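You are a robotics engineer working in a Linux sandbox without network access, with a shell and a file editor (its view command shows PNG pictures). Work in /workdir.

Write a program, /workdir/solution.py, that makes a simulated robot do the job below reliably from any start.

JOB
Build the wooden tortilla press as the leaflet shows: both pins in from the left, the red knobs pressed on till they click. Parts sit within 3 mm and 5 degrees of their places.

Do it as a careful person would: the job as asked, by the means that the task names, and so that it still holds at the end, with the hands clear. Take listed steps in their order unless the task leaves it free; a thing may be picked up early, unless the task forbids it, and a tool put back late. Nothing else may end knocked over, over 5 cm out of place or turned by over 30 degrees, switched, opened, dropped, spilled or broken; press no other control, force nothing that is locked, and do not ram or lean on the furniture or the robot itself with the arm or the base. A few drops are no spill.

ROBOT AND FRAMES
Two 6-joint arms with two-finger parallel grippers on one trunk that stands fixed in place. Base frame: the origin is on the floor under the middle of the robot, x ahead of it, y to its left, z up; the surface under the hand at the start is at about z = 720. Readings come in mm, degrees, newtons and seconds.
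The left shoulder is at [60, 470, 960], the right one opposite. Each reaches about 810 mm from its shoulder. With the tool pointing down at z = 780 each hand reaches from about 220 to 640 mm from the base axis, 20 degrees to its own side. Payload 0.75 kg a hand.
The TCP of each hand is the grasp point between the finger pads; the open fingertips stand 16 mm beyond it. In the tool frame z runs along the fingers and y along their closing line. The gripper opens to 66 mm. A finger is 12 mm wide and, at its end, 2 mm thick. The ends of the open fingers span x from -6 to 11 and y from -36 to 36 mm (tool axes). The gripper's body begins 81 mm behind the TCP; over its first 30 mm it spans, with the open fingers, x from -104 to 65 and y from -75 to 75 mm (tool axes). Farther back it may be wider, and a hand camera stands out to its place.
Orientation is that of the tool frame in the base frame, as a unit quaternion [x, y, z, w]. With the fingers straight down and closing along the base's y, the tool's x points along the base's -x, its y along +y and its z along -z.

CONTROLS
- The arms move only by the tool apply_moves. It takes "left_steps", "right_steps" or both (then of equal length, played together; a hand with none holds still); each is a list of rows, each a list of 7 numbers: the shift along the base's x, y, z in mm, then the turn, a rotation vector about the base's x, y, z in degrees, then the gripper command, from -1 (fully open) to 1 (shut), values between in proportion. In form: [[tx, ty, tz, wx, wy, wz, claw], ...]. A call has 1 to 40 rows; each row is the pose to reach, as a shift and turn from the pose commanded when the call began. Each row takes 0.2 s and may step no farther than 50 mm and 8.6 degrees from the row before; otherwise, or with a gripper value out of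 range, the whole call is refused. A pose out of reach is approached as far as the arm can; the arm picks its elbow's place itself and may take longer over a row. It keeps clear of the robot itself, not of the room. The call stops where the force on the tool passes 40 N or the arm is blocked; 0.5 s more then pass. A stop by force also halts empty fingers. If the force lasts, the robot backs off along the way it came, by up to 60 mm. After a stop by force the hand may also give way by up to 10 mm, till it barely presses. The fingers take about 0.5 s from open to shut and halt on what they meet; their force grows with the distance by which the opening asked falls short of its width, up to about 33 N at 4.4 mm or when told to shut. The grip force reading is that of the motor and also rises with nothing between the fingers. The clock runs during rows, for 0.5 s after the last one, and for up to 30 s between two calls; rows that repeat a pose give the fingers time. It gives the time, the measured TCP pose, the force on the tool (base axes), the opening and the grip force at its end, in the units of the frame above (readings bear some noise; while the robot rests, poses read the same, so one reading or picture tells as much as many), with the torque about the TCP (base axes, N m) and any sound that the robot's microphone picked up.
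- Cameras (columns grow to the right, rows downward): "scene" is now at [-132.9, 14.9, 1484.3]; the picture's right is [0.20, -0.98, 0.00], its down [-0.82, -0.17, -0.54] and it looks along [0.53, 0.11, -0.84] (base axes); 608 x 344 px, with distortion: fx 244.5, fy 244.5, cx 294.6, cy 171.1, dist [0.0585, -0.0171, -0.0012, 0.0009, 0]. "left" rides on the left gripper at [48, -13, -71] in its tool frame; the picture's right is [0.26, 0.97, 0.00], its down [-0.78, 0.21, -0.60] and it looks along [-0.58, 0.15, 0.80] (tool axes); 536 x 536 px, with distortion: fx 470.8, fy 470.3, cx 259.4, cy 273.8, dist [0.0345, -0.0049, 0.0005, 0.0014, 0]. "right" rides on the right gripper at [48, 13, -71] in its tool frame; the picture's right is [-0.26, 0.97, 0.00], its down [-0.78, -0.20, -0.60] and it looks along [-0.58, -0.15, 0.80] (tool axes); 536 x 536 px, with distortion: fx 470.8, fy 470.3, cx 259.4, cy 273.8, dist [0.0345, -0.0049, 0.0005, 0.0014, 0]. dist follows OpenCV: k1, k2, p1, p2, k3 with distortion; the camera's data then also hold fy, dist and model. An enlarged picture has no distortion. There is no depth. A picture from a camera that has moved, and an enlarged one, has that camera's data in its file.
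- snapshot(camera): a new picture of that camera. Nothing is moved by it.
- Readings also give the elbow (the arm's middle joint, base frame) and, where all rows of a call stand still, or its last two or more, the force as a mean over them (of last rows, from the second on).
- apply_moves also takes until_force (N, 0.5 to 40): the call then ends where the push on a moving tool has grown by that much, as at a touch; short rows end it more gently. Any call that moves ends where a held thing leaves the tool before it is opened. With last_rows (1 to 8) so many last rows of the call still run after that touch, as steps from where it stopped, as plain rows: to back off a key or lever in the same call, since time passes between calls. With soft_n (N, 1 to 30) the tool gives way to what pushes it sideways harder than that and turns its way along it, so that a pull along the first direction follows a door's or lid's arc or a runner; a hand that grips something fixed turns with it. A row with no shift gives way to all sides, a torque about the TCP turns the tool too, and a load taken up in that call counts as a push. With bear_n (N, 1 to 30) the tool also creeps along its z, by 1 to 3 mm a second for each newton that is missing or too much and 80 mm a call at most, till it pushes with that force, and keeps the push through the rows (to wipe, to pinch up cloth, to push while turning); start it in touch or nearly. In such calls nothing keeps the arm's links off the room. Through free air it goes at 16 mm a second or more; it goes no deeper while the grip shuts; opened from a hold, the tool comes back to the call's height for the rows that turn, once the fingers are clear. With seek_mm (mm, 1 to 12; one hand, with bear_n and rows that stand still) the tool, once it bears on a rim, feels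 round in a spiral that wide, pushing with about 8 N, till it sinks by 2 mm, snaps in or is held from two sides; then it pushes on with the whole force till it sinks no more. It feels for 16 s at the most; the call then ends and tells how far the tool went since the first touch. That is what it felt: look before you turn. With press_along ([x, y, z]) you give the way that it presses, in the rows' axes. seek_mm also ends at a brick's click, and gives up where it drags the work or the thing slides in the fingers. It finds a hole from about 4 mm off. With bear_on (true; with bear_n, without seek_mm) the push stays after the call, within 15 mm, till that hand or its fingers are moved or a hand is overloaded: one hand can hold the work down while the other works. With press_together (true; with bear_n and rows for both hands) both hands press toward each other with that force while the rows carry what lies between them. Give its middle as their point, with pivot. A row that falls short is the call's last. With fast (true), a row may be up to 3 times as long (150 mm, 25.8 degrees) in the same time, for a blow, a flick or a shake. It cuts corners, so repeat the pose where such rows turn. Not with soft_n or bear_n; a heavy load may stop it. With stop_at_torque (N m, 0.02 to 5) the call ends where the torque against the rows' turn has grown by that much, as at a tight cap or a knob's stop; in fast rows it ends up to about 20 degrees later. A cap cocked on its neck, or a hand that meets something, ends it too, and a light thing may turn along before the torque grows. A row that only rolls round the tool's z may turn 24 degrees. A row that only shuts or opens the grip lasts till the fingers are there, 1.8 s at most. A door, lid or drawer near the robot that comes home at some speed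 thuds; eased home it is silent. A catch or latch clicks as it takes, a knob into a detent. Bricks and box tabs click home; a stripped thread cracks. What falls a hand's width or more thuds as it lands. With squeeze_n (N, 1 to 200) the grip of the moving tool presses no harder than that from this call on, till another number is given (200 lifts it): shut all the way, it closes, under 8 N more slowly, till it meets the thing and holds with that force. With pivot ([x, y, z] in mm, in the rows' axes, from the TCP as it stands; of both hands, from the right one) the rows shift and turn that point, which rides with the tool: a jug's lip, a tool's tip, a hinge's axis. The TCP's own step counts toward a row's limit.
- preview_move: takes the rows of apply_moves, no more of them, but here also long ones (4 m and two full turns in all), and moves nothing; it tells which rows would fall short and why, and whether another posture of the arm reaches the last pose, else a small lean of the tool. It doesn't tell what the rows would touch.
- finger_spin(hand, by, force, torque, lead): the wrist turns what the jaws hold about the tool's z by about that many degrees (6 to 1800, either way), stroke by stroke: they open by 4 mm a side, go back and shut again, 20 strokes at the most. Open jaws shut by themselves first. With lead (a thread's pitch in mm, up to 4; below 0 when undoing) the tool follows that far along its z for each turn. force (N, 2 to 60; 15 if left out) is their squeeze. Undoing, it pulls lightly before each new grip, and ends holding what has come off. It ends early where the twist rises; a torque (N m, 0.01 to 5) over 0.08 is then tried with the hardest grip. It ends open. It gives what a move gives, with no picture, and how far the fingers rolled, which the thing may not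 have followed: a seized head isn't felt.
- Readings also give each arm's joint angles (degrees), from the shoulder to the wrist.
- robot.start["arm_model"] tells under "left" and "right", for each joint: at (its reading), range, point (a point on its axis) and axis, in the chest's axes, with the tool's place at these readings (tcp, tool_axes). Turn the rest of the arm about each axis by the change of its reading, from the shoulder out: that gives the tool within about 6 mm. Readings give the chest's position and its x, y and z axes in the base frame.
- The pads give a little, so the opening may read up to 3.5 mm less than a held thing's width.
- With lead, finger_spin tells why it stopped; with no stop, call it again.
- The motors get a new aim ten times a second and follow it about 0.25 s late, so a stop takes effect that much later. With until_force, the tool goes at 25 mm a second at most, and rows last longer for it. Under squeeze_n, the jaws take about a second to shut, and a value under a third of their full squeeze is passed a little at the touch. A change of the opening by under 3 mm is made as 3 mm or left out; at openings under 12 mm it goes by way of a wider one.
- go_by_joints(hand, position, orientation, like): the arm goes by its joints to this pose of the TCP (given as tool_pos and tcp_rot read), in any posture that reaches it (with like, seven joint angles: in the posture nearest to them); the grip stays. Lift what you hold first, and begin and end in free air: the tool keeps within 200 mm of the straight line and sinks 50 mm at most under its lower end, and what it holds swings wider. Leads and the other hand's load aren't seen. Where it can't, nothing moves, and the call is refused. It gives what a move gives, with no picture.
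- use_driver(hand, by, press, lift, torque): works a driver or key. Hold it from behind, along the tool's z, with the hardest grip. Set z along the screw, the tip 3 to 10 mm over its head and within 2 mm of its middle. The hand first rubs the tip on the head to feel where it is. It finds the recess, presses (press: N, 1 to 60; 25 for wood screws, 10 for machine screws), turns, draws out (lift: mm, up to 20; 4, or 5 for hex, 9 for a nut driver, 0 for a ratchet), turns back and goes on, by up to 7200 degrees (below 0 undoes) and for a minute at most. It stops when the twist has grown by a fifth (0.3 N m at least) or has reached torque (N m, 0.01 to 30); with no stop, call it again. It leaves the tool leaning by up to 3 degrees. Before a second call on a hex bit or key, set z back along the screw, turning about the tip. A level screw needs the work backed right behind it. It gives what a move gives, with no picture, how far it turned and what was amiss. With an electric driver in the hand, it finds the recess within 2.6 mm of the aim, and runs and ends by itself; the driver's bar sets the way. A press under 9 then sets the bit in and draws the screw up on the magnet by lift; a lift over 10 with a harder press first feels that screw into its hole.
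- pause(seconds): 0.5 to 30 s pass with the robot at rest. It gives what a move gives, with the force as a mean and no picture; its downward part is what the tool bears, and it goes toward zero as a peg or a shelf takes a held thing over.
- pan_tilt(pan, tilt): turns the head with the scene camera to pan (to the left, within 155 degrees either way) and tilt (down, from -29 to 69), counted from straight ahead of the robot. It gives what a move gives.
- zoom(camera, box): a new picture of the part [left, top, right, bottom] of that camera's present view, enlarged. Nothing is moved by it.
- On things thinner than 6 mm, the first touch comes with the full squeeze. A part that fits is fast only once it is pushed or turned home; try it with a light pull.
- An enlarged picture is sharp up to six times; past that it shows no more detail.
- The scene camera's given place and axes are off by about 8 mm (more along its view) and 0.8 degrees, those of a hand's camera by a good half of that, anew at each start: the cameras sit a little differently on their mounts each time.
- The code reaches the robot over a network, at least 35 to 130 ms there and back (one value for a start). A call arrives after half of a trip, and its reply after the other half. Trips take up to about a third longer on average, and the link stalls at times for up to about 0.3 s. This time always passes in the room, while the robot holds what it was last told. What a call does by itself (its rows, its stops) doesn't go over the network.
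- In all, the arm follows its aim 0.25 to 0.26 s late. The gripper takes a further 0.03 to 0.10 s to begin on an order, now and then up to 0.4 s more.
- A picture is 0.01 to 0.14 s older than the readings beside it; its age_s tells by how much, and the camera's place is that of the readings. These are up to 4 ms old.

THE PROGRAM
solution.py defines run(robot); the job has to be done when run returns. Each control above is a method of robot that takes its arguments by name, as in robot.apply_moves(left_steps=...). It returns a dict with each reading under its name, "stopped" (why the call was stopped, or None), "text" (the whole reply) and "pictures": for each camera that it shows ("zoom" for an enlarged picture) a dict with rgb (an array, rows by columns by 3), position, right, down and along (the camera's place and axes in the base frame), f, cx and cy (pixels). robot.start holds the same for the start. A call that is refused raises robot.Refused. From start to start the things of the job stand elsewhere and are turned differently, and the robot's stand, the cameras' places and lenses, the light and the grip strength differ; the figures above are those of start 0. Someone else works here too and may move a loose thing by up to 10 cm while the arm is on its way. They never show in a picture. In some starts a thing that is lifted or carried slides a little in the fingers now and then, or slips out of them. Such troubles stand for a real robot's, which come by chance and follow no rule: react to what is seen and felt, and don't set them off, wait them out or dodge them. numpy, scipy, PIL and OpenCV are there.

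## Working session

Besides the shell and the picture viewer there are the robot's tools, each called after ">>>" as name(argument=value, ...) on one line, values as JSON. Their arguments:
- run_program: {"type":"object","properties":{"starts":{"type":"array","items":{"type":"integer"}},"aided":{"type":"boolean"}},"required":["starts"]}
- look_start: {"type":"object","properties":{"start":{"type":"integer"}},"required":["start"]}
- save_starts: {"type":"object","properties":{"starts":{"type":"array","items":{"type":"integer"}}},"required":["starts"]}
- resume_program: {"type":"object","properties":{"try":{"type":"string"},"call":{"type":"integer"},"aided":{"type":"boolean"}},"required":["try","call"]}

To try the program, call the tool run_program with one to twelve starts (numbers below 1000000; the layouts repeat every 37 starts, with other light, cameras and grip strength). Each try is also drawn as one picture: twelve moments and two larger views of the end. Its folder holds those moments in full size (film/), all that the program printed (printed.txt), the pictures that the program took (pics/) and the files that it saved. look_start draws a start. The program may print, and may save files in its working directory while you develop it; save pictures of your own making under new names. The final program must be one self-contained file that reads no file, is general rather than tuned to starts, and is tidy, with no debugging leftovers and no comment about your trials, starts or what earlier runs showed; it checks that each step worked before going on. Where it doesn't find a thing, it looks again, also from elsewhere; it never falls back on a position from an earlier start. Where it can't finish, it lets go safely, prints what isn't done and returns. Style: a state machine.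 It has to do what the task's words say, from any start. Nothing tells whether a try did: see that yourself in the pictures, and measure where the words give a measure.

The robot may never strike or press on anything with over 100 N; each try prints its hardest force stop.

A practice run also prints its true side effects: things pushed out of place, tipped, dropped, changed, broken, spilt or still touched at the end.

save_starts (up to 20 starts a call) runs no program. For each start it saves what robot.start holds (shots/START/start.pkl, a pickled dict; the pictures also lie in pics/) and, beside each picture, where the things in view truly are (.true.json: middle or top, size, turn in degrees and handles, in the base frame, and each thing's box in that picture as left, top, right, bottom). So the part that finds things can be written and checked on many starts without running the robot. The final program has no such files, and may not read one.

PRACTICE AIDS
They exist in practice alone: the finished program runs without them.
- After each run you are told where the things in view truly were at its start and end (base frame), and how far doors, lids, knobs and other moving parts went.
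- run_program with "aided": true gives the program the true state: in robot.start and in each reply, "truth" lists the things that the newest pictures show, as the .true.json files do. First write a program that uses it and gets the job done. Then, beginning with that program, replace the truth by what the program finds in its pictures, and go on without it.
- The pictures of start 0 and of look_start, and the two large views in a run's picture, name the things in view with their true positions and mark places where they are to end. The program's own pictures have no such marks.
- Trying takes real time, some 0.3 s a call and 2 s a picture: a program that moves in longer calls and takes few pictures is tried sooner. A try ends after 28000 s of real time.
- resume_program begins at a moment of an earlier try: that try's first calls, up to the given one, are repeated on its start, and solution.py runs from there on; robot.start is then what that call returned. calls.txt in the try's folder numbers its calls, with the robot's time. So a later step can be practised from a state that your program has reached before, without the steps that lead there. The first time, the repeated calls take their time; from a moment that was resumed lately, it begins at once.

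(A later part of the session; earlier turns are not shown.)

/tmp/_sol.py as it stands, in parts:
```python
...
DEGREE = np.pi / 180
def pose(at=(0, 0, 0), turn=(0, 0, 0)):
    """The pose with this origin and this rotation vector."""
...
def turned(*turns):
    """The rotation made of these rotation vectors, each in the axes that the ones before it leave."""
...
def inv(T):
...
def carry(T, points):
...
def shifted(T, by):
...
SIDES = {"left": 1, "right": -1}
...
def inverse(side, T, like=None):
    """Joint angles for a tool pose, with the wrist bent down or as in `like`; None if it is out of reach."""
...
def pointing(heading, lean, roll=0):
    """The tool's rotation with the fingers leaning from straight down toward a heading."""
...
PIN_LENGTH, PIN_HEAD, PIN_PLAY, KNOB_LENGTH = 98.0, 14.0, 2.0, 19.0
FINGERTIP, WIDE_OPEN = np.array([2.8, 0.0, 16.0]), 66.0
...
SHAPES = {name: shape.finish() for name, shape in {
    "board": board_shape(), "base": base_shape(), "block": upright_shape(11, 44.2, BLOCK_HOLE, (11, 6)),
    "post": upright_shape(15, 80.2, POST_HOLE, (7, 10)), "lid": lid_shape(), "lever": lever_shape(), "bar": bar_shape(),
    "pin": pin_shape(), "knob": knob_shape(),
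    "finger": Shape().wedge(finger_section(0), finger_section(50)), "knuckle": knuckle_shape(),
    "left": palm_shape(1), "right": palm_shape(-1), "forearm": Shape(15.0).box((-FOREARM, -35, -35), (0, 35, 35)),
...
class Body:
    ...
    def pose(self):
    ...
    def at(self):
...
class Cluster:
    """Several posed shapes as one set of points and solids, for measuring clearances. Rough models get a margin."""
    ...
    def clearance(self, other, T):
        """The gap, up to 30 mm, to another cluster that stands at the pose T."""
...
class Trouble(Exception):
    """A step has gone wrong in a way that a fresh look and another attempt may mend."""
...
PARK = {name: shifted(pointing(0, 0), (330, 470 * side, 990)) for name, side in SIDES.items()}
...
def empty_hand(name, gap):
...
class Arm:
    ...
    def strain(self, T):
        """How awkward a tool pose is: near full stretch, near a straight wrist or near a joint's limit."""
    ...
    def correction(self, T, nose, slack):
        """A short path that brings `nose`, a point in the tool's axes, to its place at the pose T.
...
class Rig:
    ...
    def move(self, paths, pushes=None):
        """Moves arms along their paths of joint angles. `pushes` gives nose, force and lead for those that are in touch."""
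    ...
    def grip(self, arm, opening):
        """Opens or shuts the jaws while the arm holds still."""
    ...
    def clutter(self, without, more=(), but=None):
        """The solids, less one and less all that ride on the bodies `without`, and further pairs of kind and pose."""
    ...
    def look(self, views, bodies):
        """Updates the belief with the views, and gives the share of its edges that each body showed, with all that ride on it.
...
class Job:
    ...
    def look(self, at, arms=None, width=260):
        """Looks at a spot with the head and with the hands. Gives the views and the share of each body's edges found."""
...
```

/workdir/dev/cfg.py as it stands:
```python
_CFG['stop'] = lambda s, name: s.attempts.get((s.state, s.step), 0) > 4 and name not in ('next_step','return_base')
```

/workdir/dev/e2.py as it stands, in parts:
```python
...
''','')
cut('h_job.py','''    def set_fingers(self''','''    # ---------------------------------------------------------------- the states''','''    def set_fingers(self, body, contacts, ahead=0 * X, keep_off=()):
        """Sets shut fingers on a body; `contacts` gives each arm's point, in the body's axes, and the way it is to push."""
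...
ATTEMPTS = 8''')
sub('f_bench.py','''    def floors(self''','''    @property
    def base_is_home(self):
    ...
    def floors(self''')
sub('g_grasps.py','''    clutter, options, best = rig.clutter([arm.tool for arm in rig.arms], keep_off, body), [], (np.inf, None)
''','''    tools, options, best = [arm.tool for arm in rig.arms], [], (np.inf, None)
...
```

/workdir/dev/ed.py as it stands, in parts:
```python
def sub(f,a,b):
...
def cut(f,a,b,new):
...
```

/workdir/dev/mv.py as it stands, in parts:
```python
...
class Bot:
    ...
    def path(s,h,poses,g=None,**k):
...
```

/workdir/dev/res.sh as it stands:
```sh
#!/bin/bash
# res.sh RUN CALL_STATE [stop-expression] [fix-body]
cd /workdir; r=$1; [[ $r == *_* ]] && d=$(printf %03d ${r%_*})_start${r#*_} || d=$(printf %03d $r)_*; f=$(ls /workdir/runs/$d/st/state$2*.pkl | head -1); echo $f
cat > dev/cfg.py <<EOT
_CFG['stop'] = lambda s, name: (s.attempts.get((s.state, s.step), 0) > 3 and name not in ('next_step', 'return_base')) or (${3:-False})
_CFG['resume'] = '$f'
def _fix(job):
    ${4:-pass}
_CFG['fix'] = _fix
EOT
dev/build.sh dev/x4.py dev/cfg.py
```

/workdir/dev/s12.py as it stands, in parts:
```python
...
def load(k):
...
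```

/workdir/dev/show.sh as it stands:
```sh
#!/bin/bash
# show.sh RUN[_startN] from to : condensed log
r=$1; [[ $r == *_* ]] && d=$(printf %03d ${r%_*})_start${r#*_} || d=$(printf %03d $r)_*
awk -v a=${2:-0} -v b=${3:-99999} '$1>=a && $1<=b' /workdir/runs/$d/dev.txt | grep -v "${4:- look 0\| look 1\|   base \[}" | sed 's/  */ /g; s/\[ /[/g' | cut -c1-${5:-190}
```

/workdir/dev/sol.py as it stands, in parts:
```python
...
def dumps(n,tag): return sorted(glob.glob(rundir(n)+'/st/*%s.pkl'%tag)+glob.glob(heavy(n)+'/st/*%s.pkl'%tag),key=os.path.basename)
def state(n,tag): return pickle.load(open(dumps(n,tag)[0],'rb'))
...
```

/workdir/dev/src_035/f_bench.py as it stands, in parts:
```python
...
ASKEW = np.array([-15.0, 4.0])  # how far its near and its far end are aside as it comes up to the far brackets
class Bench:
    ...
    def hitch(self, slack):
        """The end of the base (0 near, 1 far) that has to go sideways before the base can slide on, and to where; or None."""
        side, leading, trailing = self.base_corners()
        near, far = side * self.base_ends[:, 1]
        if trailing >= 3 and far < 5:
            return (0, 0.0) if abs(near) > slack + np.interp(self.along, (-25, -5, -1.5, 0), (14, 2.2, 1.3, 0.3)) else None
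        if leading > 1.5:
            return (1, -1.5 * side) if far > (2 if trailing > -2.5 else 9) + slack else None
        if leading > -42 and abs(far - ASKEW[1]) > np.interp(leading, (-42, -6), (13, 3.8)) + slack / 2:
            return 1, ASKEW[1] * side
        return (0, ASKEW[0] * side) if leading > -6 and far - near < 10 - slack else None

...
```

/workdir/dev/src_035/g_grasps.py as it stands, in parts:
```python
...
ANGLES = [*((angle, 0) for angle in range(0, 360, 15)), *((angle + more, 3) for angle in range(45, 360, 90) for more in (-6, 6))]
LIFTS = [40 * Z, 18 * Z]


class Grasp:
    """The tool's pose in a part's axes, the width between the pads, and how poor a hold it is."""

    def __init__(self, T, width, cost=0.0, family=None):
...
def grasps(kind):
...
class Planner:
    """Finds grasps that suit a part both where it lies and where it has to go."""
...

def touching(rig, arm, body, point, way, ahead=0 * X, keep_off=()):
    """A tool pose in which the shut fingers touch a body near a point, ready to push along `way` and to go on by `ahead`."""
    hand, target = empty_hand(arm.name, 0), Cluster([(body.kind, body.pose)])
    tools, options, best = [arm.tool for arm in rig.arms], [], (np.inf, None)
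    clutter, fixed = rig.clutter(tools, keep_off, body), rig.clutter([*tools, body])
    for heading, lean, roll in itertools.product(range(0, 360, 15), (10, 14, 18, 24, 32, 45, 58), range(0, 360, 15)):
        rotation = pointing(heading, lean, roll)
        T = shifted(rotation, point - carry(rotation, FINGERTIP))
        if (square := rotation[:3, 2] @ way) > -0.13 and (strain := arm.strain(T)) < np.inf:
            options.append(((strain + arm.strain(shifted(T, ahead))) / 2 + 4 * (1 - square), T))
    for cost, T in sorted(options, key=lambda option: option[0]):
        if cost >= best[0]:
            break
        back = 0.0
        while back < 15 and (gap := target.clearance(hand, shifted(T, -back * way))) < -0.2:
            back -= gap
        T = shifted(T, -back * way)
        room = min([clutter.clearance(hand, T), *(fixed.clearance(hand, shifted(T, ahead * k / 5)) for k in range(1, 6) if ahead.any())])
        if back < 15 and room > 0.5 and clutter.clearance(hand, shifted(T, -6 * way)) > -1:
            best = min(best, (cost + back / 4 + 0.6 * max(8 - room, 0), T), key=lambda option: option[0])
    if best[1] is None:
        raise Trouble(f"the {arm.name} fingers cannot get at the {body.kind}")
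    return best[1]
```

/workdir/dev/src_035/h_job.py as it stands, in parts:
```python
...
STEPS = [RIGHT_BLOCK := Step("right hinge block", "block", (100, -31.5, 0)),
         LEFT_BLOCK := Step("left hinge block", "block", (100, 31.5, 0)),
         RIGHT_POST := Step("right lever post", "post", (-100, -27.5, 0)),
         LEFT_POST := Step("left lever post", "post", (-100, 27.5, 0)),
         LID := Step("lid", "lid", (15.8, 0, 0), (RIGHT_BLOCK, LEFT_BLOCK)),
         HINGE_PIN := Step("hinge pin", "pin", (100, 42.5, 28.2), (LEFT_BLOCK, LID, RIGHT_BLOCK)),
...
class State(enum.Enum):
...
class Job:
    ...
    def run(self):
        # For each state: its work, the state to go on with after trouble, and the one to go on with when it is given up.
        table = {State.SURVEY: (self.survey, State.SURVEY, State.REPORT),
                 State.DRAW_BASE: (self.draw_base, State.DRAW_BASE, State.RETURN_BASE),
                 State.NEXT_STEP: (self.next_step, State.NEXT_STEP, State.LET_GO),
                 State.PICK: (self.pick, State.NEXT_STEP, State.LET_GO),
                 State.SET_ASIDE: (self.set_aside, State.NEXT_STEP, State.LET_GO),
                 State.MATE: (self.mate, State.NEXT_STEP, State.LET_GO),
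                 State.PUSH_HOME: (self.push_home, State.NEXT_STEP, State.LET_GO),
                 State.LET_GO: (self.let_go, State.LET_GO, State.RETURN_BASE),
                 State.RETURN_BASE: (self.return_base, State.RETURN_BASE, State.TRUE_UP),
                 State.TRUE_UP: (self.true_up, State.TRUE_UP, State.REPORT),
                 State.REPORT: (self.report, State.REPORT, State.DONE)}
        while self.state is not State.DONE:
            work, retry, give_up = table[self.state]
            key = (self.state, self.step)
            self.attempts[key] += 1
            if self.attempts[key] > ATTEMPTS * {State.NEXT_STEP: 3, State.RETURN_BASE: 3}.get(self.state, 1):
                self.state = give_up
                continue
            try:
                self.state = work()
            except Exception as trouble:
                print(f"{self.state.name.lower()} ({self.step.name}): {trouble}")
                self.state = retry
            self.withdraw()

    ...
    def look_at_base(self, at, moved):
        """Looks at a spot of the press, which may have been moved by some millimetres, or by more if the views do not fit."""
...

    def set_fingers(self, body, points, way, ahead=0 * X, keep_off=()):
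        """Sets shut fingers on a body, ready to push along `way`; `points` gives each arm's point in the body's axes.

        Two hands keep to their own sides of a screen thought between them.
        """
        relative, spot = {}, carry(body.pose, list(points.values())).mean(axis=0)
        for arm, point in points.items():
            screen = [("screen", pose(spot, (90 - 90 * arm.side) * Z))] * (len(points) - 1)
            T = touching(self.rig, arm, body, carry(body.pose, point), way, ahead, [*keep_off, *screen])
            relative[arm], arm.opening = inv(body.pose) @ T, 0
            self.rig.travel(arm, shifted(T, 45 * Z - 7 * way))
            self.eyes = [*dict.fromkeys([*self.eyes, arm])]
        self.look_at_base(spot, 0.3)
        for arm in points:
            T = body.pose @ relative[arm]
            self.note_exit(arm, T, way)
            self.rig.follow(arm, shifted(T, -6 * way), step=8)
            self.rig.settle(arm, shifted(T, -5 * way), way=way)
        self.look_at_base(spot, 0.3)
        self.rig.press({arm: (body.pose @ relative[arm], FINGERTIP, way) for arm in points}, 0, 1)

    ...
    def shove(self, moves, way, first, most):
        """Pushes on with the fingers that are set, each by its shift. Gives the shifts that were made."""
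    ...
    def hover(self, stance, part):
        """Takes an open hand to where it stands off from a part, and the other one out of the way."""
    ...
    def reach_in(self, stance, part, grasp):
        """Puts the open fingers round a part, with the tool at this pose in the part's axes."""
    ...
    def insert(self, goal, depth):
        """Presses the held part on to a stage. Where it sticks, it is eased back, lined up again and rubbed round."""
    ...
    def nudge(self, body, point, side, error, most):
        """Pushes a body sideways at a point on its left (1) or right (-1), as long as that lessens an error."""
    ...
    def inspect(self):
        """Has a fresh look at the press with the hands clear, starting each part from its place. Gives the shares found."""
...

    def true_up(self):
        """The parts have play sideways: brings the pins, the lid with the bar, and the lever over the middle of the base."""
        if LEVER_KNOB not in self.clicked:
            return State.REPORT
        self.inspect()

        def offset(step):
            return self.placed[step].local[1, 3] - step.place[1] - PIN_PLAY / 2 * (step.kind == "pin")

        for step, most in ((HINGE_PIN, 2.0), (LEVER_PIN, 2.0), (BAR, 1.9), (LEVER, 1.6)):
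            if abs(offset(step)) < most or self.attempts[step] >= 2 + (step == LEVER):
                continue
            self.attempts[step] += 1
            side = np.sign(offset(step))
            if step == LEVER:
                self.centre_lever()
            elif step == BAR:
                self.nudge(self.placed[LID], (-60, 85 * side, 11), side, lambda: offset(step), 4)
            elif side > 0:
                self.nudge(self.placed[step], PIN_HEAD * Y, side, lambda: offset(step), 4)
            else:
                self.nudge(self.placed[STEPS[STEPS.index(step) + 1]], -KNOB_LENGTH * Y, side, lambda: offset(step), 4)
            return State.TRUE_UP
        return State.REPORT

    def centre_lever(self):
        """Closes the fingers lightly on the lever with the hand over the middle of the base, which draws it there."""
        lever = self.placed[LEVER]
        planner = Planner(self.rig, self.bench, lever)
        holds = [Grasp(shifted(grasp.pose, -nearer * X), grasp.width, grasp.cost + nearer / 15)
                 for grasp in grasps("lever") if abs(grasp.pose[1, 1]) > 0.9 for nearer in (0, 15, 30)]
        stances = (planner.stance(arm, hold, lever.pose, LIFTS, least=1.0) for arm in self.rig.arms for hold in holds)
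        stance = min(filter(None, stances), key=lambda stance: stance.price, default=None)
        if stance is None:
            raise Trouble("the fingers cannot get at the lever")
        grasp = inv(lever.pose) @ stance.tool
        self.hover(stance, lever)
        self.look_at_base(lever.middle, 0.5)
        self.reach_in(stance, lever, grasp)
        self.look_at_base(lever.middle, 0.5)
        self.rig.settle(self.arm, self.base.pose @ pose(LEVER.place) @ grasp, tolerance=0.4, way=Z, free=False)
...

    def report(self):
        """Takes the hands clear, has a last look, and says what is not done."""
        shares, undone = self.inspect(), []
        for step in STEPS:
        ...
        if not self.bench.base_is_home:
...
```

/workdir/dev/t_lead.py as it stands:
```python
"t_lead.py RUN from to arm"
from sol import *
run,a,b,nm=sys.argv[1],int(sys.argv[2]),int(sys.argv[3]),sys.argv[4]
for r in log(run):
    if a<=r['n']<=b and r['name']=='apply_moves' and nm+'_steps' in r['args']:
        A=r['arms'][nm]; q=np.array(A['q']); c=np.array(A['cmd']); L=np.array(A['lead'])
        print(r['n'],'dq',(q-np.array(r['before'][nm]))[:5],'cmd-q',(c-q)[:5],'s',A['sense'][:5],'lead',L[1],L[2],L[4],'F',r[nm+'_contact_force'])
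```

```bash
cd /workdir/dev; cat ret.py; python3 ret.py 035 25 | cut -c1-2500
```

```text
"ret.py RUN start... : the way home of the base (belief) and the true board"
from sol import *
import re
for s in sys.argv[2:]:
    run='%d_%s'%(int(sys.argv[1]),s); L=open(rundir(run)+'/dev.txt').read().split('\n'); on=False; last=None; line=''
    looks={int(os.path.basename(f)[4:8]):f for f in dumps(run,'') if '/look' in f}
    print('==',run,end='')
    for l in L:
        if '=====' in l:
            on='return_base' in l
            if on: print('\n%s:'%l.split()[0],end=' ')
        if on and ' press ' in l: line='%s%s'%('L' if ' l miss' in l else '','R' if ' r miss' in l else '')+l.split()[3]
        if on and ('TROUBLE' in l or 'STOP' in l): print(l[10:70],end=' ')
        if on and ' base [' in l and 'ends' in l:
            (a,b)=json.loads(l.split('ends')[1]); now='%.0f(%.1f,%.1f)'%((a[0]+b[0])/2,a[1],b[1]); n=int(l.split()[0]); board=''
            for k in (n,n-1,n-2):
                if k in looks and not board:
                    t=pickle.load(open(looks[k],'rb'))[5]; t=(t['things'] if isinstance(t,dict) else t) or []
                    board=''.join('B%d,%d'%tuple(x['centre'][:2]) for x in t if 'board' in x['name'])
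            if line or last is None: print(line+'>'+now+(board if board!=last else ''),end=' '); last=board or last or ''
            line=''
    print()
== 35_25
645: >-209(-2.1,-0.4) LR4>-182(-10.0,-2.9) LR3>-147(-10.6,1.8)  STOP stopped in row 5 (right hand): the force on the tool p 
682: LR5>-110(-9.9,-10.1) LR6>-90(-5.8,-9.8) LR5>-71(-3.1,-11.7) LR4>-56(-2.1,-14.0) 
728: R2>-55(-2.5,-13.6) R4>-56(0.4,-3.9) 
756: LR3>-47(2.0,-6.0) LR6>-39(1.8,-7.1) LR3>-32(2.1,-8.1) 
798: R1>-32(1.9,-8.0) R6>-32(1.6,-6.4) R8>-30(1.1,-2.9) 
835: R2>-30(1.1,-2.6) R4>-30(1.1,-2.3) R4>-29(1.1,-2.0) 
867: R2>-29(1.1,-1.9) R4>-29(1.0,-1.7) R3>-29(1.1,-1.4) 
896: R2>-29(1.0,-1.2) R4>-29(1.0,-1.1) R3>-29(1.1,-0.8) 
924: R2>-29(1.1,-0.6) R4>-29(0.9,-0.4) R4>-29(0.7,-0.3) 
955: R2>-29(0.8,-0.1) R4>-29(0.8,-0.0) R3>-29(0.7,0.2) 
983: R2>-29(0.7,0.3) R4>-29(0.7,0.4) R3>-29(0.7,0.4) 
1012: R1>-29(0.6,0.5) R4>-29(0.6,0.5) R3>-29(0.5,0.4) 
1039: R1>-29(0.5,0.5) R4>-29(0.6,0.4) R3>-29(0.7,0.5) 
1066: R2>-29(0.6,0.5) R4>-29(0.7,0.5) R3>-29(0.6,0.5) 
1096: LR6>-25(0.8,-1.1) LR6>-17(-0.3,-0.6) LR5>-11(-0.4,-0.5) LR5>-5(-0.6,-0.2) LR6>-2(-0.5,-0.3) LR7>1(-1.0,0.1) 
1165: 
```

```bash
cd /workdir/dev; ./show.sh 35_25 660 700 ' look 0\| look 1' 220; python3 t_lead.py 35_25 668 690 right
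```

```text
 661 980 base [-211.2 -1.1 29. ] [-0.2 -5.1 0.5] ends [[-328.2, -2.3, -9.6], [-89.1, -0.1, 11.8]]
 664 984 press 3 calls l miss [1.2 0.5 -0.1] F [-11.5 10.7 7.1] r miss [-0.1 -0.3 0.3] F [-3.7 -5.2 2.7]
 668 992 press 4 calls l miss [-1.2 0.1 -0.6] F [-1.2 0.5 1.9] r miss [-0.4 -3.9 -2.2] F [-12.5 -4.4 8. ]
 670 992 base [-185. -6.4 30. ] [-0.2 -5.9 1.7] ends [[-301.4, -10.0, -10.2], [-62.8, -2.9, 14.4]]
 673 998 press 3 calls l miss [-0.7 -0.8 -1. ] F [-3. 3.3 0.3] r miss [0.2 -4.8 -3.1] F [-21.1 -13.3 11.1]
 675 998 base [-150.8 -4.2 32.2] [-0.6 -7. 2.9] ends [[-266.3, -10.6, -10.1], [-28.4, 1.8, 18.9]]
 678 1006 STOP stopped in row 5 (right hand): the force on the tool passed its limit at 40 N (the readings are from after the stop); the commanded pose is now the me
 680 1008 press 5 calls l miss [-3.4 -1.9 -3. ] F [4. -3.3 2.1] r miss [8.9 -4.9 -1.4] F [-3.3 -4.7 3.3]
 682 1012 ===== return_base lever knob 2 cpu 248
 683 1020 travel l [325.4 469.8 977.7] miss 4.3 0.9 q [-2. -16. 120. 3. 77. -2.]
 684 1028 travel r [327. -470.5 980.2] miss 6.3 1.3 q [-2. -17. 120. 4. 74. -1.]
 686 1028 base [-110.6 -9.7 35.8] [-0.5 -0.1 -0. ] ends [[-230.5, -9.9, 7.6], [9.5, -10.1, 7.9]]
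 688 1046 travel l [347.5 68.8 790.2] miss 3.4 0.3 q [67. 32. 112. -79. 37. -117.]
 690 1067 travel r [344.9 -73.8 788.7] miss 6.3 0.4 q [68. 30. 115. -80. 34. -115.]
 693 1067 base [-110.2 -9.7 35.6] [-0.5 -0.1 -0.1] ends [[-230.2, -9.9, 7.4], [9.8, -10.1, 7.9]]
 695 1071 settle l 1 calls miss [-0.3 0.5 -0.5] ang 0.3 F [1.2 -2.8 5.2]
 699 1077 settle r 3 calls miss [0.5 -0.7 0.4] ang 1.1 F [0.9 1.6 -0.6]
668 dq [-0.65  0.01  0.    0.27 -0.48] cmd-q [-1.28 -0.13 -0.65 -0.33 -0.79] s [-1, 1, 1, 0, 0] lead [-1.31 -0.  ] [-1.05 -0.29] [-0.21  0.22] F [-12.5, -4.4, 8.0]
671 dq [-3.52  2.26 -4.81 -2.89  4.17] cmd-q [-1.18  0.12 -1.09 -0.38 -0.74] s [-1, 1, -1, -1, 1] lead [-1.31 -0.  ] [-1.05 -0.29] [-0.21  0.22] F [-20.7, -13.4, 12.4]
672 dq [-0.11  0.05 -0.09 -0.01  0.08] cmd-q [-1.56  0.15 -1.45 -0.   -0.71] s [-1, 1, -1, 0, 0] lead [-1.31 -0.  ] [-1.05 -0.29] [-0.21  0.22] F [-20.7, -10.7, 13.0]
673 dq [-0.68  0.18 -0.62 -0.1   0.01] cmd-q [-1.15 -0.1  -1.04  0.06 -1.  ] s [-1, 1, -1, 0, 0] lead [-1.31 -0.  ] [-1.05 -0.29] [-0.21  0.22] F [-21.1, -13.3, 11.1]
676 dq [-3.03  2.94 -6.13 -3.48  5.01] cmd-q [-1.58  0.38 -1.58 -0.03 -0.86] s [-1, 1, -1, -1, 1] lead [-1.31 -0.  ] [-1.05 -0.29] [-0.21  0.22] F [-27.7, -18.6, 15.9]
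677 dq [-0.38  0.31 -0.69 -0.4   0.53] cmd-q [-1.63  0.2  -1.51  0.37 -1.16] s [-1, 1, -1, 0, 0] lead [-1.31 -0.  ] [-1.05 -0.29] [-0.21  0.22] F [-24.2, -16.9, 14.9]
678 dq [-0.1   0.26 -0.4  -0.3   0.32] cmd-q [-1.83 -0.02 -1.64  0.23 -1.31] s [-1, 1, -1, 0, 0] lead [-1.31 -0.  ] [-1.05 -0.29] [-0.21  0.22] F [4.3, 2.8, -0.9]
682 dq [ 0.78 -5.39  1.08 -3.87  3.68] cmd-q [ 0.01 -2.57 -0.58 -0.1   0.35] s [1, -1, -1, -1, 1] lead [-1.31 -0.  ] [-1.05 -0.29] [-0.21  0.22] F [-0.2, 0.3, -9.5]
684 dq [-46.75 -49.96  19.94 -36.21  34.53] cmd-q [ 0.05 -1.29 -0.05 -0.08  0.07] s [-1, -1, 1, -1, 1] lead [-2.53 -0.2 ] [-0.66 -0.14] [-0.2   0.28] F [12.3, 1.1, 2.0]
689 dq [ 53.54  36.8   -4.81 -63.46 -31.24] cmd-q [ 16.21  10.53  -1.92 -19.02  -9.44] s [1, 1, -1, -1, -1] lead [-1.34  0.38] [-0.64 -0.05] [-0.23  0.19] F [-5.8, -8.7, 4.5]
690 dq [ 16.07  10.88  -1.15 -19.54  -9.27] cmd-q [ 0.14 -0.35 -0.78  0.52 -0.17] s [1, 1, -1, -1, -1] lead [-1.34  0.38] [-0.64 -0.05] [-0.23  0.19] F [-3.6, -11.7, 5.9]
```

```bash
cd /workdir; sed -n 1,149p src/a_geometry.py; cat dev/ed.py
```

```text
"""Builds the wooden tortilla press.

Every part has an edge model that is fitted to the pictures of the head and hand cameras. One Kalman filter
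holds the poses of the parts together with the errors of the arms and cameras, so each picture also calibrates
the robot. The far end of the base is beyond a square grasp, so the base is drawn out of its brackets for the
work and slid home afterwards. The job itself is the state machine in the class Job.

Lengths are in mm, angles in degrees, and poses are 4 x 4 matrices.
"""
import collections
import enum
import functools
import itertools
from typing import NamedTuple

import cv2
import numpy as np
from scipy.spatial.transform import Rotation

# ------------------------------------------------------------------------------------------------ poses

X, Y, Z = AXES = np.eye(3)
DEGREE = np.pi / 180


def pose(at=(0, 0, 0), turn=(0, 0, 0)):
    """The pose with this origin and this rotation vector."""
    T = np.eye(4)
    T[:3, :3] = cv2.Rodrigues(np.asarray(turn, float) * DEGREE)[0]
    T[:3, 3] = at
    return T


def turned(*turns):
    """The rotation made of these rotation vectors, each in the axes that the ones before it leave."""
    T = np.eye(4)
    for turn in turns:
        T = T @ pose(turn=turn)
    return T


def inv(T):
    back = np.eye(4)
    back[:3, :3] = T[:3, :3].T
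    back[:3, 3] = -T[:3, 3] @ T[:3, :3]
    return back


def carry(T, points):
    return np.asarray(points, float) @ T[:3, :3].T + T[:3, 3]


def shifted(T, by):
    moved = T.copy()
    moved[:3, 3] += by
    return moved


def turn_of(T):
    return Rotation.from_matrix(T[:3, :3]).as_rotvec() / DEGREE


def length(v):
    return np.sqrt(np.sum(np.square(v), axis=-1))


def unit(v):
    return v / (length(v)[..., None] + 1e-12)


def apart(A, B):
    """Distance and angle between two poses."""
    return length(A[:3, 3] - B[:3, 3]), length(turn_of(inv(A) @ B))


def blend(A, B, share):
    T = A @ pose(turn=share * turn_of(inv(A) @ B))
    T[:3, 3] += share * (B[:3, 3] - A[:3, 3])
    return T


def twist_map(T):
    """Maps a small shift and turn in the axes of T to a twist (mm, rad) about the world's origin."""
    R = T[:3, :3]
    return np.block([[R, np.cross(T[:3, 3], R.T).T * DEGREE], [np.zeros((3, 3)), R * DEGREE]])


# ------------------------------------------------------------------------------------------------ arm kinematics

SIDES = {"left": 1, "right": -1}
UPPER_ARM, ELBOW_SET, FOREARM, HAND = 305.9, 78.77, 300.0, 199.7
JOINT_LOW = np.array([-175, -104, 2, -175, -105, -175])
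JOINT_HIGH = np.array([175, 70, 178, 175, 126, 175])
FLANGE = pose(turn=90 * Y)


def shoulder(side):
    return np.array([60.0, 470.0 * side, 960.0])


def links(side, q):
    """The frames of the six joints, the joints' axes and the tool's pose."""
    steps = ((shoulder(side), -side * Z, q[0]), (0 * X, Y, q[1] - ELBOW_SET), (UPPER_ARM * X, Y, q[2] + ELBOW_SET - 90),
             (FOREARM * X, -side * X, q[3]), (0 * X, Y, q[4]), (0 * X, -side * X, q[5]))
    T, frames, axes = np.eye(4), [], []
    for at, axis, angle in steps:
        T = T @ pose(at, axis * angle)
        frames.append(T)
        axes.append(T[:3, :3] @ axis)
    return np.array(frames), np.array(axes), T @ pose(HAND * X) @ FLANGE


def forward(side, q):
    return links(side, q)[2]


def jacobian(side, q, point):
    """The shift (mm) of a point that rides on the tool, and the tool's turn, for each degree of each joint."""
    frames, axes, _ = links(side, q)
    return np.vstack([np.cross(axes, point - frames[:, :3, 3]).T * DEGREE, axes.T])


def wrist_reach(side, T):
    return length(T[:3, 3] - HAND * T[:3, 2] - shoulder(side))


def inverse(side, T, like=None):
    """Joint angles for a tool pose, with the wrist bent down or as in `like`; None if it is out of reach."""
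    wrist = T[:3, 3] - HAND * T[:3, 2] - shoulder(side)
    span = length(wrist)
    if not 100 < span < UPPER_ARM + FOREARM - 0.01:
        return None
    heading = np.arctan2(wrist[1], wrist[0]) / DEGREE
    rise = (np.arcsin(wrist[2] / span) + np.arccos((UPPER_ARM**2 + span**2 - FOREARM**2) / (2 * UPPER_ARM * span))) / DEGREE
    bend = 180 - np.arccos((UPPER_ARM**2 + FOREARM**2 - span**2) / (2 * UPPER_ARM * FOREARM)) / DEGREE
    M = turned(heading * Z, (bend - rise) * Y)[:3, :3].T @ T[:3, :3] @ FLANGE[:3, :3].T
    roll, pitch, spin = np.array([np.arctan2(M[1, 0], -M[2, 0]), np.arccos(np.clip(M[0, 0], -1, 1)),
                                  np.arctan2(M[0, 1], M[0, 2])]) / DEGREE
    q = np.array([-side * heading, ELBOW_SET - rise, 90 - ELBOW_SET + bend, -side * roll, pitch, -side * spin])
    if like is None:
        return q
    postures = [q, q * [1, 1, 1, 1, -1, 1] + [0, 0, 0, 180, 0, 180]]
    return min((like + (p - like + 180) % 360 - 180 for p in postures), key=lambda p: np.abs(p - like).sum())


def pointing(heading, lean, roll=0):
    """The tool's rotation with the fingers leaning from straight down toward a heading."""
    return turned(heading * Z, (180 - lean) * Y, roll * Z)

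def sub(f,a,b):
    f='/workdir/src/'+f;s=open(f).read(); assert s.count(a)==1,(f,a,s.count(a)); open(f,'w').write(s.replace(a,b))
def cut(f,a,b,new):
    f='/workdir/src/'+f;s=open(f).read(); assert s.count(a)==1,(f,a,s.count(a)); i=s.index(a); j=s.index(b,i) if b else len(s); open(f,'w').write(s[:i]+new+s[j:])
```

```bash
cd /workdir/dev; cat > /tmp/e1.py <<'E'
import sys; sys.path.insert(0,'/workdir/dev')
from ed import *
# flat-finger push
sub('g_grasps.py','''LIFTS = [40 * Z, 18 * Z]
''','''LIFTS = [40 * Z, 18 * Z]
# The tool's rotations for a push with the fingertips, and those that set the flat of a finger upright and facing a side.
POKES = [pointing(*angles) for angles in itertools.product(range(0, 360, 15), (10, 14, 18, 24, 32, 45, 58), range(0, 360, 15))]
FLATS = {side: [turned(-lean * Y, -23 * side * X) @ pointing(0, 0, roll) for lean in range(0, 50, 5) for roll in (0, 180)]
         for side in SIDES.values()}
''')
sub('g_grasps.py','''def touching(rig, arm, body, point, way, ahead=0 * X, keep_off=()):''','''def touching(rig, arm, body, point, way, ahead, keep_off, rotations):''')
sub('g_grasps.py','''    for heading, lean, roll in itertools.product(range(0, 360, 15), (10, 14, 18, 24, 32, 45, 58), range(0, 360, 15)):
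        rotation = pointing(heading, lean, roll)
        T = shifted(rotation, point''','''    for rotation in rotations:
        T = shifted(rotation, point''')
sub('h_job.py','''    def set_fingers(self, body, points, way, ahead=0 * X, keep_off=()):''','''    def set_fingers(self, body, points, way, ahead=0 * X, keep_off=(), rotations=POKES):''')
sub('h_job.py','''way, ahead, [*keep_off, *screen])''','''way, ahead, [*keep_off, *screen], rotations)''')
sub('h_job.py','''{State.NEXT_STEP: 3, State.RETURN_BASE: 3}''','''{State.NEXT_STEP: 3, State.RETURN_BASE: 3, State.TRUE_UP: 2}''')
cut('h_job.py','''    def true_up(self):''','''    def report(self):''','''    def true_up(self):
        """The parts have play sideways: brings the pins, the lid with the bar, and the lever over the middle of the base.

        A touch may also make things worse, so each further one needs a greater offset to call for it.
        """
        if LEVER_KNOB not in self.clicked:
            return State.REPORT
        self.inspect()

        def offset(step):
            return self.placed[step].local[1, 3] - step.place[1] - PIN_PLAY / 2 * (step.kind == "pin")

        for step, most in ((HINGE_PIN, 2.0), (LEVER_PIN, 2.0), (BAR, 2.0), (LEVER, 1.7)):
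            if abs(offset(step)) < most + 0.25 * self.attempts[step] or self.attempts[step] > 4:
                continue
            self.attempts[step] += 1
            side = np.sign(offset(step))
            if step == LEVER:
                self.centre_lever()
            elif step == BAR:
                self.square_lid(side)
            elif side > 0:
                self.nudge(self.placed[step], PIN_HEAD * Y, side, lambda: offset(step), 4)
            else:
                self.nudge(self.placed[STEPS[STEPS.index(step) + 1]], -KNOB_LENGTH * Y, side, lambda: offset(step), 4)
            return State.TRUE_UP
        return State.REPORT

    def square_lid(self, side):
        """The lid is as wide as the base. The flat of a finger pushes it back from one side, till it meets the base as well."""
        lid, arm, way = self.placed[LID], self.rig.left if side > 0 else self.rig.right, -side * Y
        point = np.array([-70, 85 * side, -8])
        self.set_fingers(lid, {arm: point}, way, rotations=FLATS[side])
        self.shove({arm: (side * carry(lid.local, point)[1] - 85 + 2) * way}, way, 1, 4)

    def centre_lever(self):
        """Closes the fingers lightly on the lever with the hand over the middle of the base, which draws it there."""
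        rig, lever = self.rig, self.placed[LEVER]
        planner, place = Planner(rig, self.bench, lever), self.base.pose @ pose(LEVER.place)
        holds = [Grasp(shifted(grasp.pose, -nearer * X), grasp.width + 8, grasp.cost + nearer / 15)
                 for grasp in grasps("lever") if abs(grasp.pose[1, 1]) > 0.9 for nearer in (0, 15, 30)]
        stances = (planner.stance(arm, hold, place, LIFTS, least=1.0) for arm in rig.arms for hold in holds)
        stance = min(filter(None, stances), key=lambda stance: stance.price, default=None)
        if stance is None:
            raise Trouble("the fingers cannot get at the lever")
        arm, over = stance.arm, inv(self.base.pose) @ stance.tool
        self.hover(stance, lever)
        self.look_at_base(lever.middle, 0.5)
        self.reach_in(stance, lever, inv(lever.local) @ over)
        self.look_at_base(lever.middle, 0.5)
        for _ in range(5):
            if abs(carry(inv(self.base.pose) @ arm.pose, FINGERTIP)[1]) > 0.5:
                rig.move({arm: arm.correction(self.base.pose @ over, FINGERTIP, 2)})
        rig.grip(arm, stance.grasp.width - 9)

''')
sub('f_bench.py','''        return (0, ASKEW[0] * side) if leading > -6 and far - near < 10 - slack else None''',
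'''        caught = abs(0.8 * near + 0.2 * far) < 1.5  # It has sunk between the near brackets and can only turn there.
        return (0, ASKEW[0] * side) if leading > -6 and far - near < 10 - slack and not caught else None''')
E
python3 /tmp/e1.py; python3 undef.py | head; cat > t_sq.py <<'E'
from sol import *
for run,tag in (('35_20','1124_true_up'),('35_20','1095_true_up'),('35_25','1224_true_up'),('35_24','0822_true_up'),('35_29','0745_true_up')):
    job=state(run,tag); rig=job.rig
    job.placed={{s.name:s for s in STEPS}[k.name]:v for k,v in job.placed.items()}
    lid=job.placed[LID]
    for a in rig.arms: a.linkage.q=inverse(a.side,PARK[a.name])
    for side,off in ((1,1.5),(1,4.5),(-1,-1.5),(-1,-4.5)):
        lid.local=pose((100,0,0),-off/155/DEGREE*Z)@pose((15.8-100,0,0))
        arm=rig.left if side>0 else rig.right; point=np.array([-70,85*side,-8.]); t=time.time()
        try:
            T=touching(rig,arm,lid,carry(lid.pose,point),-side*Y,0*X,[],FLATS[side])
            H=empty_hand(arm.name,0); others=rig.clutter([a.tool for a in rig.arms]+[],[],lid)
            C=Cluster([(p.kind,p.pose) for s,p in job.placed.items() if s is not LID]+[('board',job.bench.board.pose)])
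            print(run,job.bench.board.at.round(),off,'z',T[:3,2],'x',T[:3,0],'tip',carry(inv(job.base.pose)@T,FINGERTIP),'strain %.1f'%arm.strain(T),'room at flush %.1f'%C.clearance(H,shifted(T,-off*Y)),'%.1fs'%(time.time()-t))
        except Trouble as e: print(run,off,e)
E
python3 t_sq.py
```

```text
unused local xx in outlines
unused local xy in outlines
unused local yy in outlines
unused local pixels in tinted
unused local steer in circling
unused local across in circling
unused local claw in rows
unused local k in send
unused local first in send
unused local poses in move
35_20 [581.   4. 728.] 1.5 z [ 0.16 -0.39 -0.91] x [-0.98 -0.   -0.17] tip [-53.39  88.39  -8.01] strain 0.3 room at flush 14.3 0.0s
35_20 [581.   4. 728.] 4.5 z [ 0.16 -0.39 -0.91] x [-0.98 -0.   -0.17] tip [-51.69  91.53  -8.01] strain 0.3 room at flush 14.3 0.0s
35_20 [581.   4. 728.] -1.5 z [ 0.16  0.39 -0.91] x [-0.98  0.   -0.17] tip [-53.35 -88.36  -7.99] strain 0.4 room at flush 14.0 0.0s
35_20 [581.   4. 728.] -4.5 z [ 0.16  0.39 -0.91] x [-0.98  0.   -0.17] tip [-51.65 -91.42  -7.99] strain 0.4 room at flush 14.0 0.0s
35_20 [581.   4. 728.] 1.5 z [ 0.16 -0.39 -0.91] x [-0.98 -0.   -0.17] tip [-53.37  88.2   -8.02] strain 0.3 room at flush 13.3 0.0s
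35_20 [581.   4. 728.] 4.5 z [ 0.16 -0.39 -0.91] x [-0.98 -0.   -0.17] tip [-51.66  91.34  -8.02] strain 0.3 room at flush 13.4 0.0s
35_20 [581.   4. 728.] -1.5 z [ 0.16  0.39 -0.91] x [-0.98  0.   -0.17] tip [-53.37 -88.47  -7.98] strain 0.4 room at flush 13.8 0.0s
35_20 [581.   4. 728.] -4.5 z [ 0.16  0.39 -0.91] x [-0.98  0.   -0.17] tip [-51.67 -91.61  -7.98] strain 0.4 room at flush 13.8 0.0s
35_25 [587.  10. 726.] 1.5 z [ 0.24 -0.39 -0.89] x [-0.97 -0.   -0.26] tip [-53.38  88.42  -7.99] strain 0.4 room at flush 9.9 0.0s
35_25 [587.  10. 726.] 4.5 z [ 0.24 -0.39 -0.89] x [-0.97 -0.   -0.26] tip [-51.67  91.58  -7.99] strain 0.4 room at flush 9.9 0.0s
35_25 [587.  10. 726.] -1.5 z [ 0.16  0.39 -0.91] x [-0.98  0.   -0.17] tip [-53.36 -88.27  -8.01] strain 0.5 room at flush 13.2 0.0s
35_25 [587.  10. 726.] -4.5 z [ 0.16  0.39 -0.91] x [-0.98  0.   -0.17] tip [-51.66 -91.41  -8.01] strain 0.5 room at flush 13.2 0.0s
35_24 [538. -39. 727.] 1.5 z [ 0.16 -0.39 -0.91] x [-0.98 -0.   -0.17] tip [-53.36  88.34  -7.99] strain 0.3 room at flush 14.4 0.0s
35_24 [538. -39. 727.] 4.5 z [ 0.16 -0.39 -0.91] x [-0.98 -0.   -0.17] tip [-51.66  91.48  -7.99] strain 0.3 room at flush 14.6 0.0s
35_24 [538. -39. 727.] -1.5 z [ 0.    0.39 -0.92] x [-1.  0. -0.] tip [-53.38 -88.32  -8.01] strain 0.1 room at flush 16.0 0.0s
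35_24 [538. -39. 727.] -4.5 z [ 0.08  0.39 -0.92] x [-1.    0.   -0.09] tip [-51.68 -91.43  -8.01] strain 0.1 room at flush 16.2 0.0s
35_29 [542. -41. 727.] 1.5 z [ 0.16 -0.39 -0.91] x [-0.98 -0.   -0.17] tip [-53.36  88.31  -8.  ] strain 0.3 room at flush 14.6 0.0s
35_29 [542. -41. 727.] 4.5 z [ 0.16 -0.39 -0.91] x [-0.98 -0.   -0.17] tip [-51.66  91.45  -8.  ] strain 0.3 room at flush 14.8 0.0s
35_29 [542. -41. 727.] -1.5 z [ 0.08  0.39 -0.92] x [-1.    0.   -0.09] tip [-53.38 -88.35  -8.  ] strain 0.1 room at flush 15.5 0.0s
35_29 [542. -41. 727.] -4.5 z [ 0.08  0.39 -0.92] x [-1.    0.   -0.09] tip [-51.67 -91.47  -8.  ] strain 0.1 room at flush 15.6 0.0s
```

```bash
cd /workdir/dev; cat > /tmp/e2.py <<'E'
import sys; sys.path.insert(0,'/workdir/dev')
from ed import *
sub('h_job.py','''        rig, lever = self.rig, self.placed[LEVER]
''','''        rig, lever, spare = self.rig, self.placed[LEVER], 8
''')
sub('h_job.py','grasp.width + 8, grasp.cost + nearer','grasp.width + spare, grasp.cost + nearer')
sub('h_job.py','stance.grasp.width - 9)','stance.grasp.width - spare - 1)')
E
python3 /tmp/e2.py
sed -i "s/> 3 and name not in ('next_step', 'return_base')/> 3 and name not in ('next_step', 'return_base', 'true_up')/" res.sh
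sed -i "s/name not in ('next_step','return_base')/name not in ('next_step','return_base','true_up')/" fresh.sh
./res.sh 35_20 1124_true_up; cat cfg.py; tail -3 ../runs/035_start20/calls.txt
```

```text
/workdir/runs/035_start20/st/state1124_true_up.pkl
2758 solution.py
_CFG['stop'] = lambda s, name: (s.attempts.get((s.state, s.step), 0) > 3 and name not in ('next_step', 'return_base', 'true_up')) or (False)
_CFG['resume'] = '/workdir/runs/035_start20/st/state1124_true_up.pkl'
def _fix(job):
    pass
_CFG['fix'] = _fix
1122 1670.2 s apply_moves
1123 1671.5 s apply_moves
1124 1673.7 s apply_moves
```

>>> resume_program(try="035_start20", call=1124)

```text
start 20: the program ran to its end; ended at 1762 s after 57 calls; force stops 0; side effects: none; picture: runs/036_start20/film.png
truly, at the start (base frame, mm): hinge block middle [677.0, 376.0, 758.0], turned -69.0 degrees; hinge block middle [619.0, 305.0, 758.0], turned -90.0 degrees; lever post middle [551.0, 305.0, 776.0], turned -90.0 degrees; lever post middle [485.0, 305.0, 776.0], turned -90.0 degrees; press lid middle [585.0, -320.0, 753.0], turned -90.0 degrees; pressure bar middle [585.0, 390.0, 736.0], turned -90.0 degrees; press lever middle [586.0, -185.0, 741.0], turned -90.0 degrees; steel pin middle [625.0, 194.0, 745.0], turned -2.0 degrees; steel pin middle [545.0, 194.0, 745.0], turned -2.0 degrees; red knob middle [625.0, -126.0, 743.0], turned -94.0 degrees; red knob middle [545.0, -126.0, 743.0], turned -93.0 degrees; press base middle [585.0, 10.0, 743.0], turned -90.0 degrees; tortilla press board middle [585.0, 10.0, 733.0], turned -90.0 degrees
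truly, at the end (base frame, mm): hinge block middle [686.0, -22.0, 772.0], turned -90.0 degrees; hinge block middle [686.0, 42.0, 772.0], turned -91.0 degrees; lever post middle [487.0, 38.0, 790.0], turned -90.0 degrees; lever post middle [486.0, -18.0, 790.0], turned -90.0 degrees; press lid middle [603.0, 10.0, 781.0], turned -90.0 degrees; pressure bar middle [577.0, 10.0, 802.0], turned -90.0 degrees; press lever middle [589.0, 11.0, 821.0], turned -89.0 degrees; steel pin middle [487.0, 13.0, 820.0], turned 180.0 degrees; steel pin middle [686.0, 13.0, 784.0], turned 0.0 degrees; red knob middle [487.0, -43.0, 820.0], turned 180.0 degrees; red knob middle [686.0, -43.0, 784.0], turned 0.0 degrees; yellow t-shirt middle [585.0, -532.0, 758.0], its own corners (two of the hem, then the upper outer ends) [[587.0, -605.0, 721.0], [577.0, -544.0, 721.0], [671.0, -477.0, 721.0], [505.0, -586.0, 721.0]], the middle of its top edge [587.0, -452.0, 732.0], 18% lying open
The tortilla press is built.
```

```bash
cd /workdir/dev; ./show.sh 36_20 0 9999 ' look 0\| look 1\|   base \[\|placed [rl].*[kt] \[' 200; python3 t_tu.py 036 2>&1 | tail -3
```

```text
1124 0 ===== true_up lever knob 1 cpu 3
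1124 0 placed hinge pin [99.5 44. 27.6] [0.2 0. -0.1] misfit [1.5 1. 0.2]
1124 0 placed hinge knob [99.1 -43.1 27.1] [0.3 -0. -0.1] misfit [-0.2 0.3 0.3]
1124 0 placed pressure bar [-10.6 4.4 45.2] [-0.1 -0. -2.6] misfit [0.1 0.7 2.6]
1125 1682 travel l [327.8 470.7 983.8] miss 9.9 2.0 q [-0. -17. 119. -2. 75. 0.]
1130 1690 travel l [529.7 106.2 789. ] miss 4.0 0.5 q [33. 46. 72. 19. 43. 18.]
1138 1700 settle l 5 calls miss [-0.1 -0.2 1.6] ang 1.2 F [1.4 -0.4 -6.5]
1141 1702 press 1 calls l miss [-1. 0.2 0.3] F [-15.8 10.8 4.5]
1145 1707 press 4 calls l miss [-1.3 -1.6 0.9] F [7.4 -1. -7.2]
1146 1709 ===== true_up lever knob 2 cpu 8
1146 1709 placed hinge pin [99.6 44.3 27.7] [0. 0. 0.] misfit [1.8 0.5 0. ]
1146 1709 placed hinge knob [99.6 -42.8 27.5] [0.1 0. 0.1] misfit [-0.1 0.2 0.2]
1146 1709 placed pressure bar [-10.6 4.1 45.2] [-0.1 0. -2.5] misfit [0.1 1. 2.5]
1147 1714 travel l [327.2 472. 979.1] miss 5.5 1.5 q [-0. -16. 120. -2. 75. -0.]
1152 1726 travel l [533.7 4.3 847.2] miss 5.5 0.6 q [56. 54. 54. -48. 53. -103.]
1158 1732 settle l 4 calls miss [-0.2 0.7 1.4] ang 0.5 F [8.5 -13.2 -5. ]
1167 1745 settle l 8 calls miss [-0.8 0.1 -0.9] ang 0.9 F [6.4 -8.5 -2.3]
1170 1747 grip l 23 -> 23.8
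1171 1748 grip l 46 -> 45.9
1172 1751 ===== true_up lever knob 3 cpu 13
1172 1751 placed hinge pin [99.8 44.4 27.5] [0. 0. -0.] misfit [1.9 0.8 0. ]
1172 1751 placed hinge knob [99.6 -42.7 27.3] [0.1 0. 0. ] misfit [-0.1 0.2 0.1]
1172 1751 placed pressure bar [-9.7 -0.1 45.2] [-0.5 -0. -1. ] misfit [0.1 1. 1.1]
1173 1759 travel l [329.8 469.2 984.6] miss 10.9 2.2 q [0. -16. 119. -2. 75. 1.]
1177 1759 ===== report lever knob 1 cpu 15
1177 1759 placed hinge pin [100. 44.1 27.7] [0.1 0. -0.1] misfit [1.6 0.7 0.1]
1177 1759 placed hinge knob [99.8 -43. 27.4] [0.1 0. -0. ] misfit [-0.1 0.1 0.1]
1177 1759 placed pressure bar [-9.6 0.4 45.2] [-0. 0. -0.2] misfit [0. 1. 0.2]
    def state(n,tag): return pickle.load(open(dumps(n,tag)[0],'rb'))
                                              ~~~~~~~~~~~~^^^
IndexError: list index out of range
```

```bash
cd /workdir/dev; cat > t_end.py <<'E'
"t_end.py RUN.. : believed offsets of all parts from their places after the last look"
from sol import *
for d in [d for r in sys.argv[1:] for d in sorted(glob.glob('/workdir/runs/%s_*'%r))]:
    run='%d_%s'%(int(os.path.basename(d)[:3]),d.split('start')[1]); f=[f for f in dumps(run,'') if '/look' in f][-1]
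    j,views,bodies,aa,k,_=pickle.load(open(f,'rb')); j.rig.look(views,bodies)
    out=[]
    for s,p in j.placed.items():
        m=SHAPES[p.kind].middle; e=carry(p.local,m)-m-s.place
        out.append('%s(%.1f %.1f %.1f)'%(''.join(w[0] for w in s.name.split())+s.kind[1],*e))
    print(run,*out,'base(%.1f %.1f %.1f)'%tuple(j.base.local[:3,3]-28*Z))
E
python3 t_end.py 035 036
```

```text
35_20 rhbl(-0.3 0.1 -0.0) lhbl(-0.1 0.4 -0.0) rlpo(0.1 -0.1 -0.0) llpo(0.7 -0.2 0.0) li(-0.5 3.6 -0.0) hpi(-0.6 1.5 -0.7) hkn(-100.2 -42.3 -28.5) pba(-1.3 4.4 -0.0) le(1.2 5.0 -0.1) lpi(0.4 2.0 0.0) lkn(100.1 -42.7 -64.5) base(0.7 0.6 0.1)
35_21 rhbl(-0.2 -0.2 -0.0) lhbl(-0.3 -0.7 -0.0) rlpo(0.3 0.3 0.0) llpo(0.3 0.3 0.0) li(-1.2 -1.2 -0.0) hpi(-0.5 0.9 -0.5) hkn(-99.9 -42.4 -28.1) pba(-0.6 -1.3 -0.0) le(-1.1 -1.0 -0.0) lpi(-0.3 2.1 -0.5) lkn(100.0 -42.6 -64.6) base(0.5 0.4 0.1)
35_22 rhbl(-0.1 0.1 -0.0) lhbl(-0.1 -0.3 -0.0) rlpo(0.1 -0.3 0.0) llpo(0.1 0.0 0.0) li(-1.1 1.1 -0.0) hpi(-0.6 1.0 -0.7) hkn(-100.1 -42.5 -28.3) pba(-0.8 0.8 -0.0) le(-0.9 -0.4 -0.0) lpi(-0.5 1.7 -0.6) lkn(99.9 -42.7 -64.6) base(1.0 -0.5 -0.2)
35_23 rhbl(-0.2 0.0 -0.0) lhbl(-0.3 -0.4 -0.0) rlpo(0.4 -0.3 0.0) llpo(0.2 -0.5 0.0) li(-0.7 -1.3 0.0) hpi(-0.4 1.4 -0.5) hkn(-100.0 -42.5 -28.2) pba(-0.8 -1.7 0.0) le(-0.1 -1.5 0.0) lpi(0.0 1.7 -0.6) lkn(100.0 -42.6 -64.6) base(0.2 -0.3 0.4)
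35_24 rhbl(-0.2 0.1 -0.0) lhbl(-0.1 -0.3 -0.0) rlpo(0.6 -0.1 0.0) llpo(0.1 -0.1 0.0) li(-1.3 -1.2 -0.0) hpi(-0.7 1.8 -0.6) hkn(-100.1 -42.7 -28.3) pba(-2.0 -1.2 -0.0) le(-0.7 -1.2 -0.0) lpi(-0.2 2.1 -0.5) lkn(100.0 -42.9 -64.5) base(0.8 0.4 0.0)
35_25 rhbl(-0.1 0.0 -0.0) lhbl(-0.2 -0.4 -0.0) rlpo(0.5 -0.1 0.0) llpo(0.2 -0.2 0.0) li(-0.7 -0.5 -0.0) hpi(-0.6 1.0 -0.7) hkn(-100.1 -42.4 -28.3) pba(-0.5 -0.1 0.0) le(0.6 0.7 0.0) lpi(0.4 1.9 -0.5) lkn(100.0 -42.6 -64.5) base(0.6 -0.2 -0.1)
35_26 rhbl(0.1 0.0 0.0) lhbl(-0.1 -0.2 -0.0) rlpo(0.2 0.4 0.0) llpo(0.4 -0.2 0.0) li(-1.5 -0.1 -0.0) hpi(-0.7 1.3 -0.6) hkn(-100.1 -42.6 -28.3) pba(-1.1 0.3 -0.0) le(0.1 -1.4 0.0) lpi(0.1 1.5 -0.6) lkn(100.0 -42.8 -64.6) base(0.6 0.2 -0.2)
35_27 rhbl(-0.3 -0.2 -0.0) lhbl(-0.2 -0.1 -0.0) rlpo(0.5 -0.2 0.0) llpo(0.5 0.1 0.0) li(-1.3 -0.9 -0.0) hpi(-0.7 1.3 -0.6) hkn(-100.1 -42.7 -28.3) pba(-0.9 1.0 -0.0) le(0.4 -1.2 0.0) lpi(0.3 1.7 -0.5) lkn(100.1 -42.7 -64.5) base(0.8 -0.6 -0.3)
35_28 rhbl(-0.3 -0.3 -0.0) lhbl(-0.2 -0.6 -0.0) rlpo(0.3 0.0 0.0) llpo(0.7 -0.5 0.0) li(-0.4 -0.7 -0.0) hpi(-0.3 1.4 -0.5) hkn(-100.0 -42.6 -28.2) pba(-0.4 -0.6 0.0) le(0.1 -1.1 -0.0) lpi(0.1 1.9 -0.6) lkn(99.9 -42.8 -64.6) base(0.8 -0.3 0.1)
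35_29 rhbl(-0.3 0.0 -0.0) lhbl(-0.5 -0.0 -0.0) rlpo(0.3 -0.0 0.0) llpo(0.2 -0.2 0.0) li(-1.1 -1.0 0.0) hpi(-0.5 1.5 -0.5) hkn(-100.0 -42.5 -28.2) pba(-1.2 -1.4 -0.0) le(-0.7 -0.8 -0.0) lpi(-0.2 1.6 -0.6) lkn(100.0 -42.6 -64.6) base(-0.1 0.1 0.5)
36_20 rhbl(-0.2 -0.2 -0.0) lhbl(-0.2 -0.1 -0.0) rlpo(0.3 -0.2 0.0) llpo(0.5 -0.0 0.0) li(0.7 -0.2 0.0) hpi(-0.1 1.6 -0.6) hkn(-100.1 -42.4 -28.3) pba(-0.2 0.4 -0.0) le(1.2 1.0 0.0) lpi(0.7 1.6 -0.4) lkn(100.0 -42.5 -64.5) base(0.8 0.0 0.2)
```

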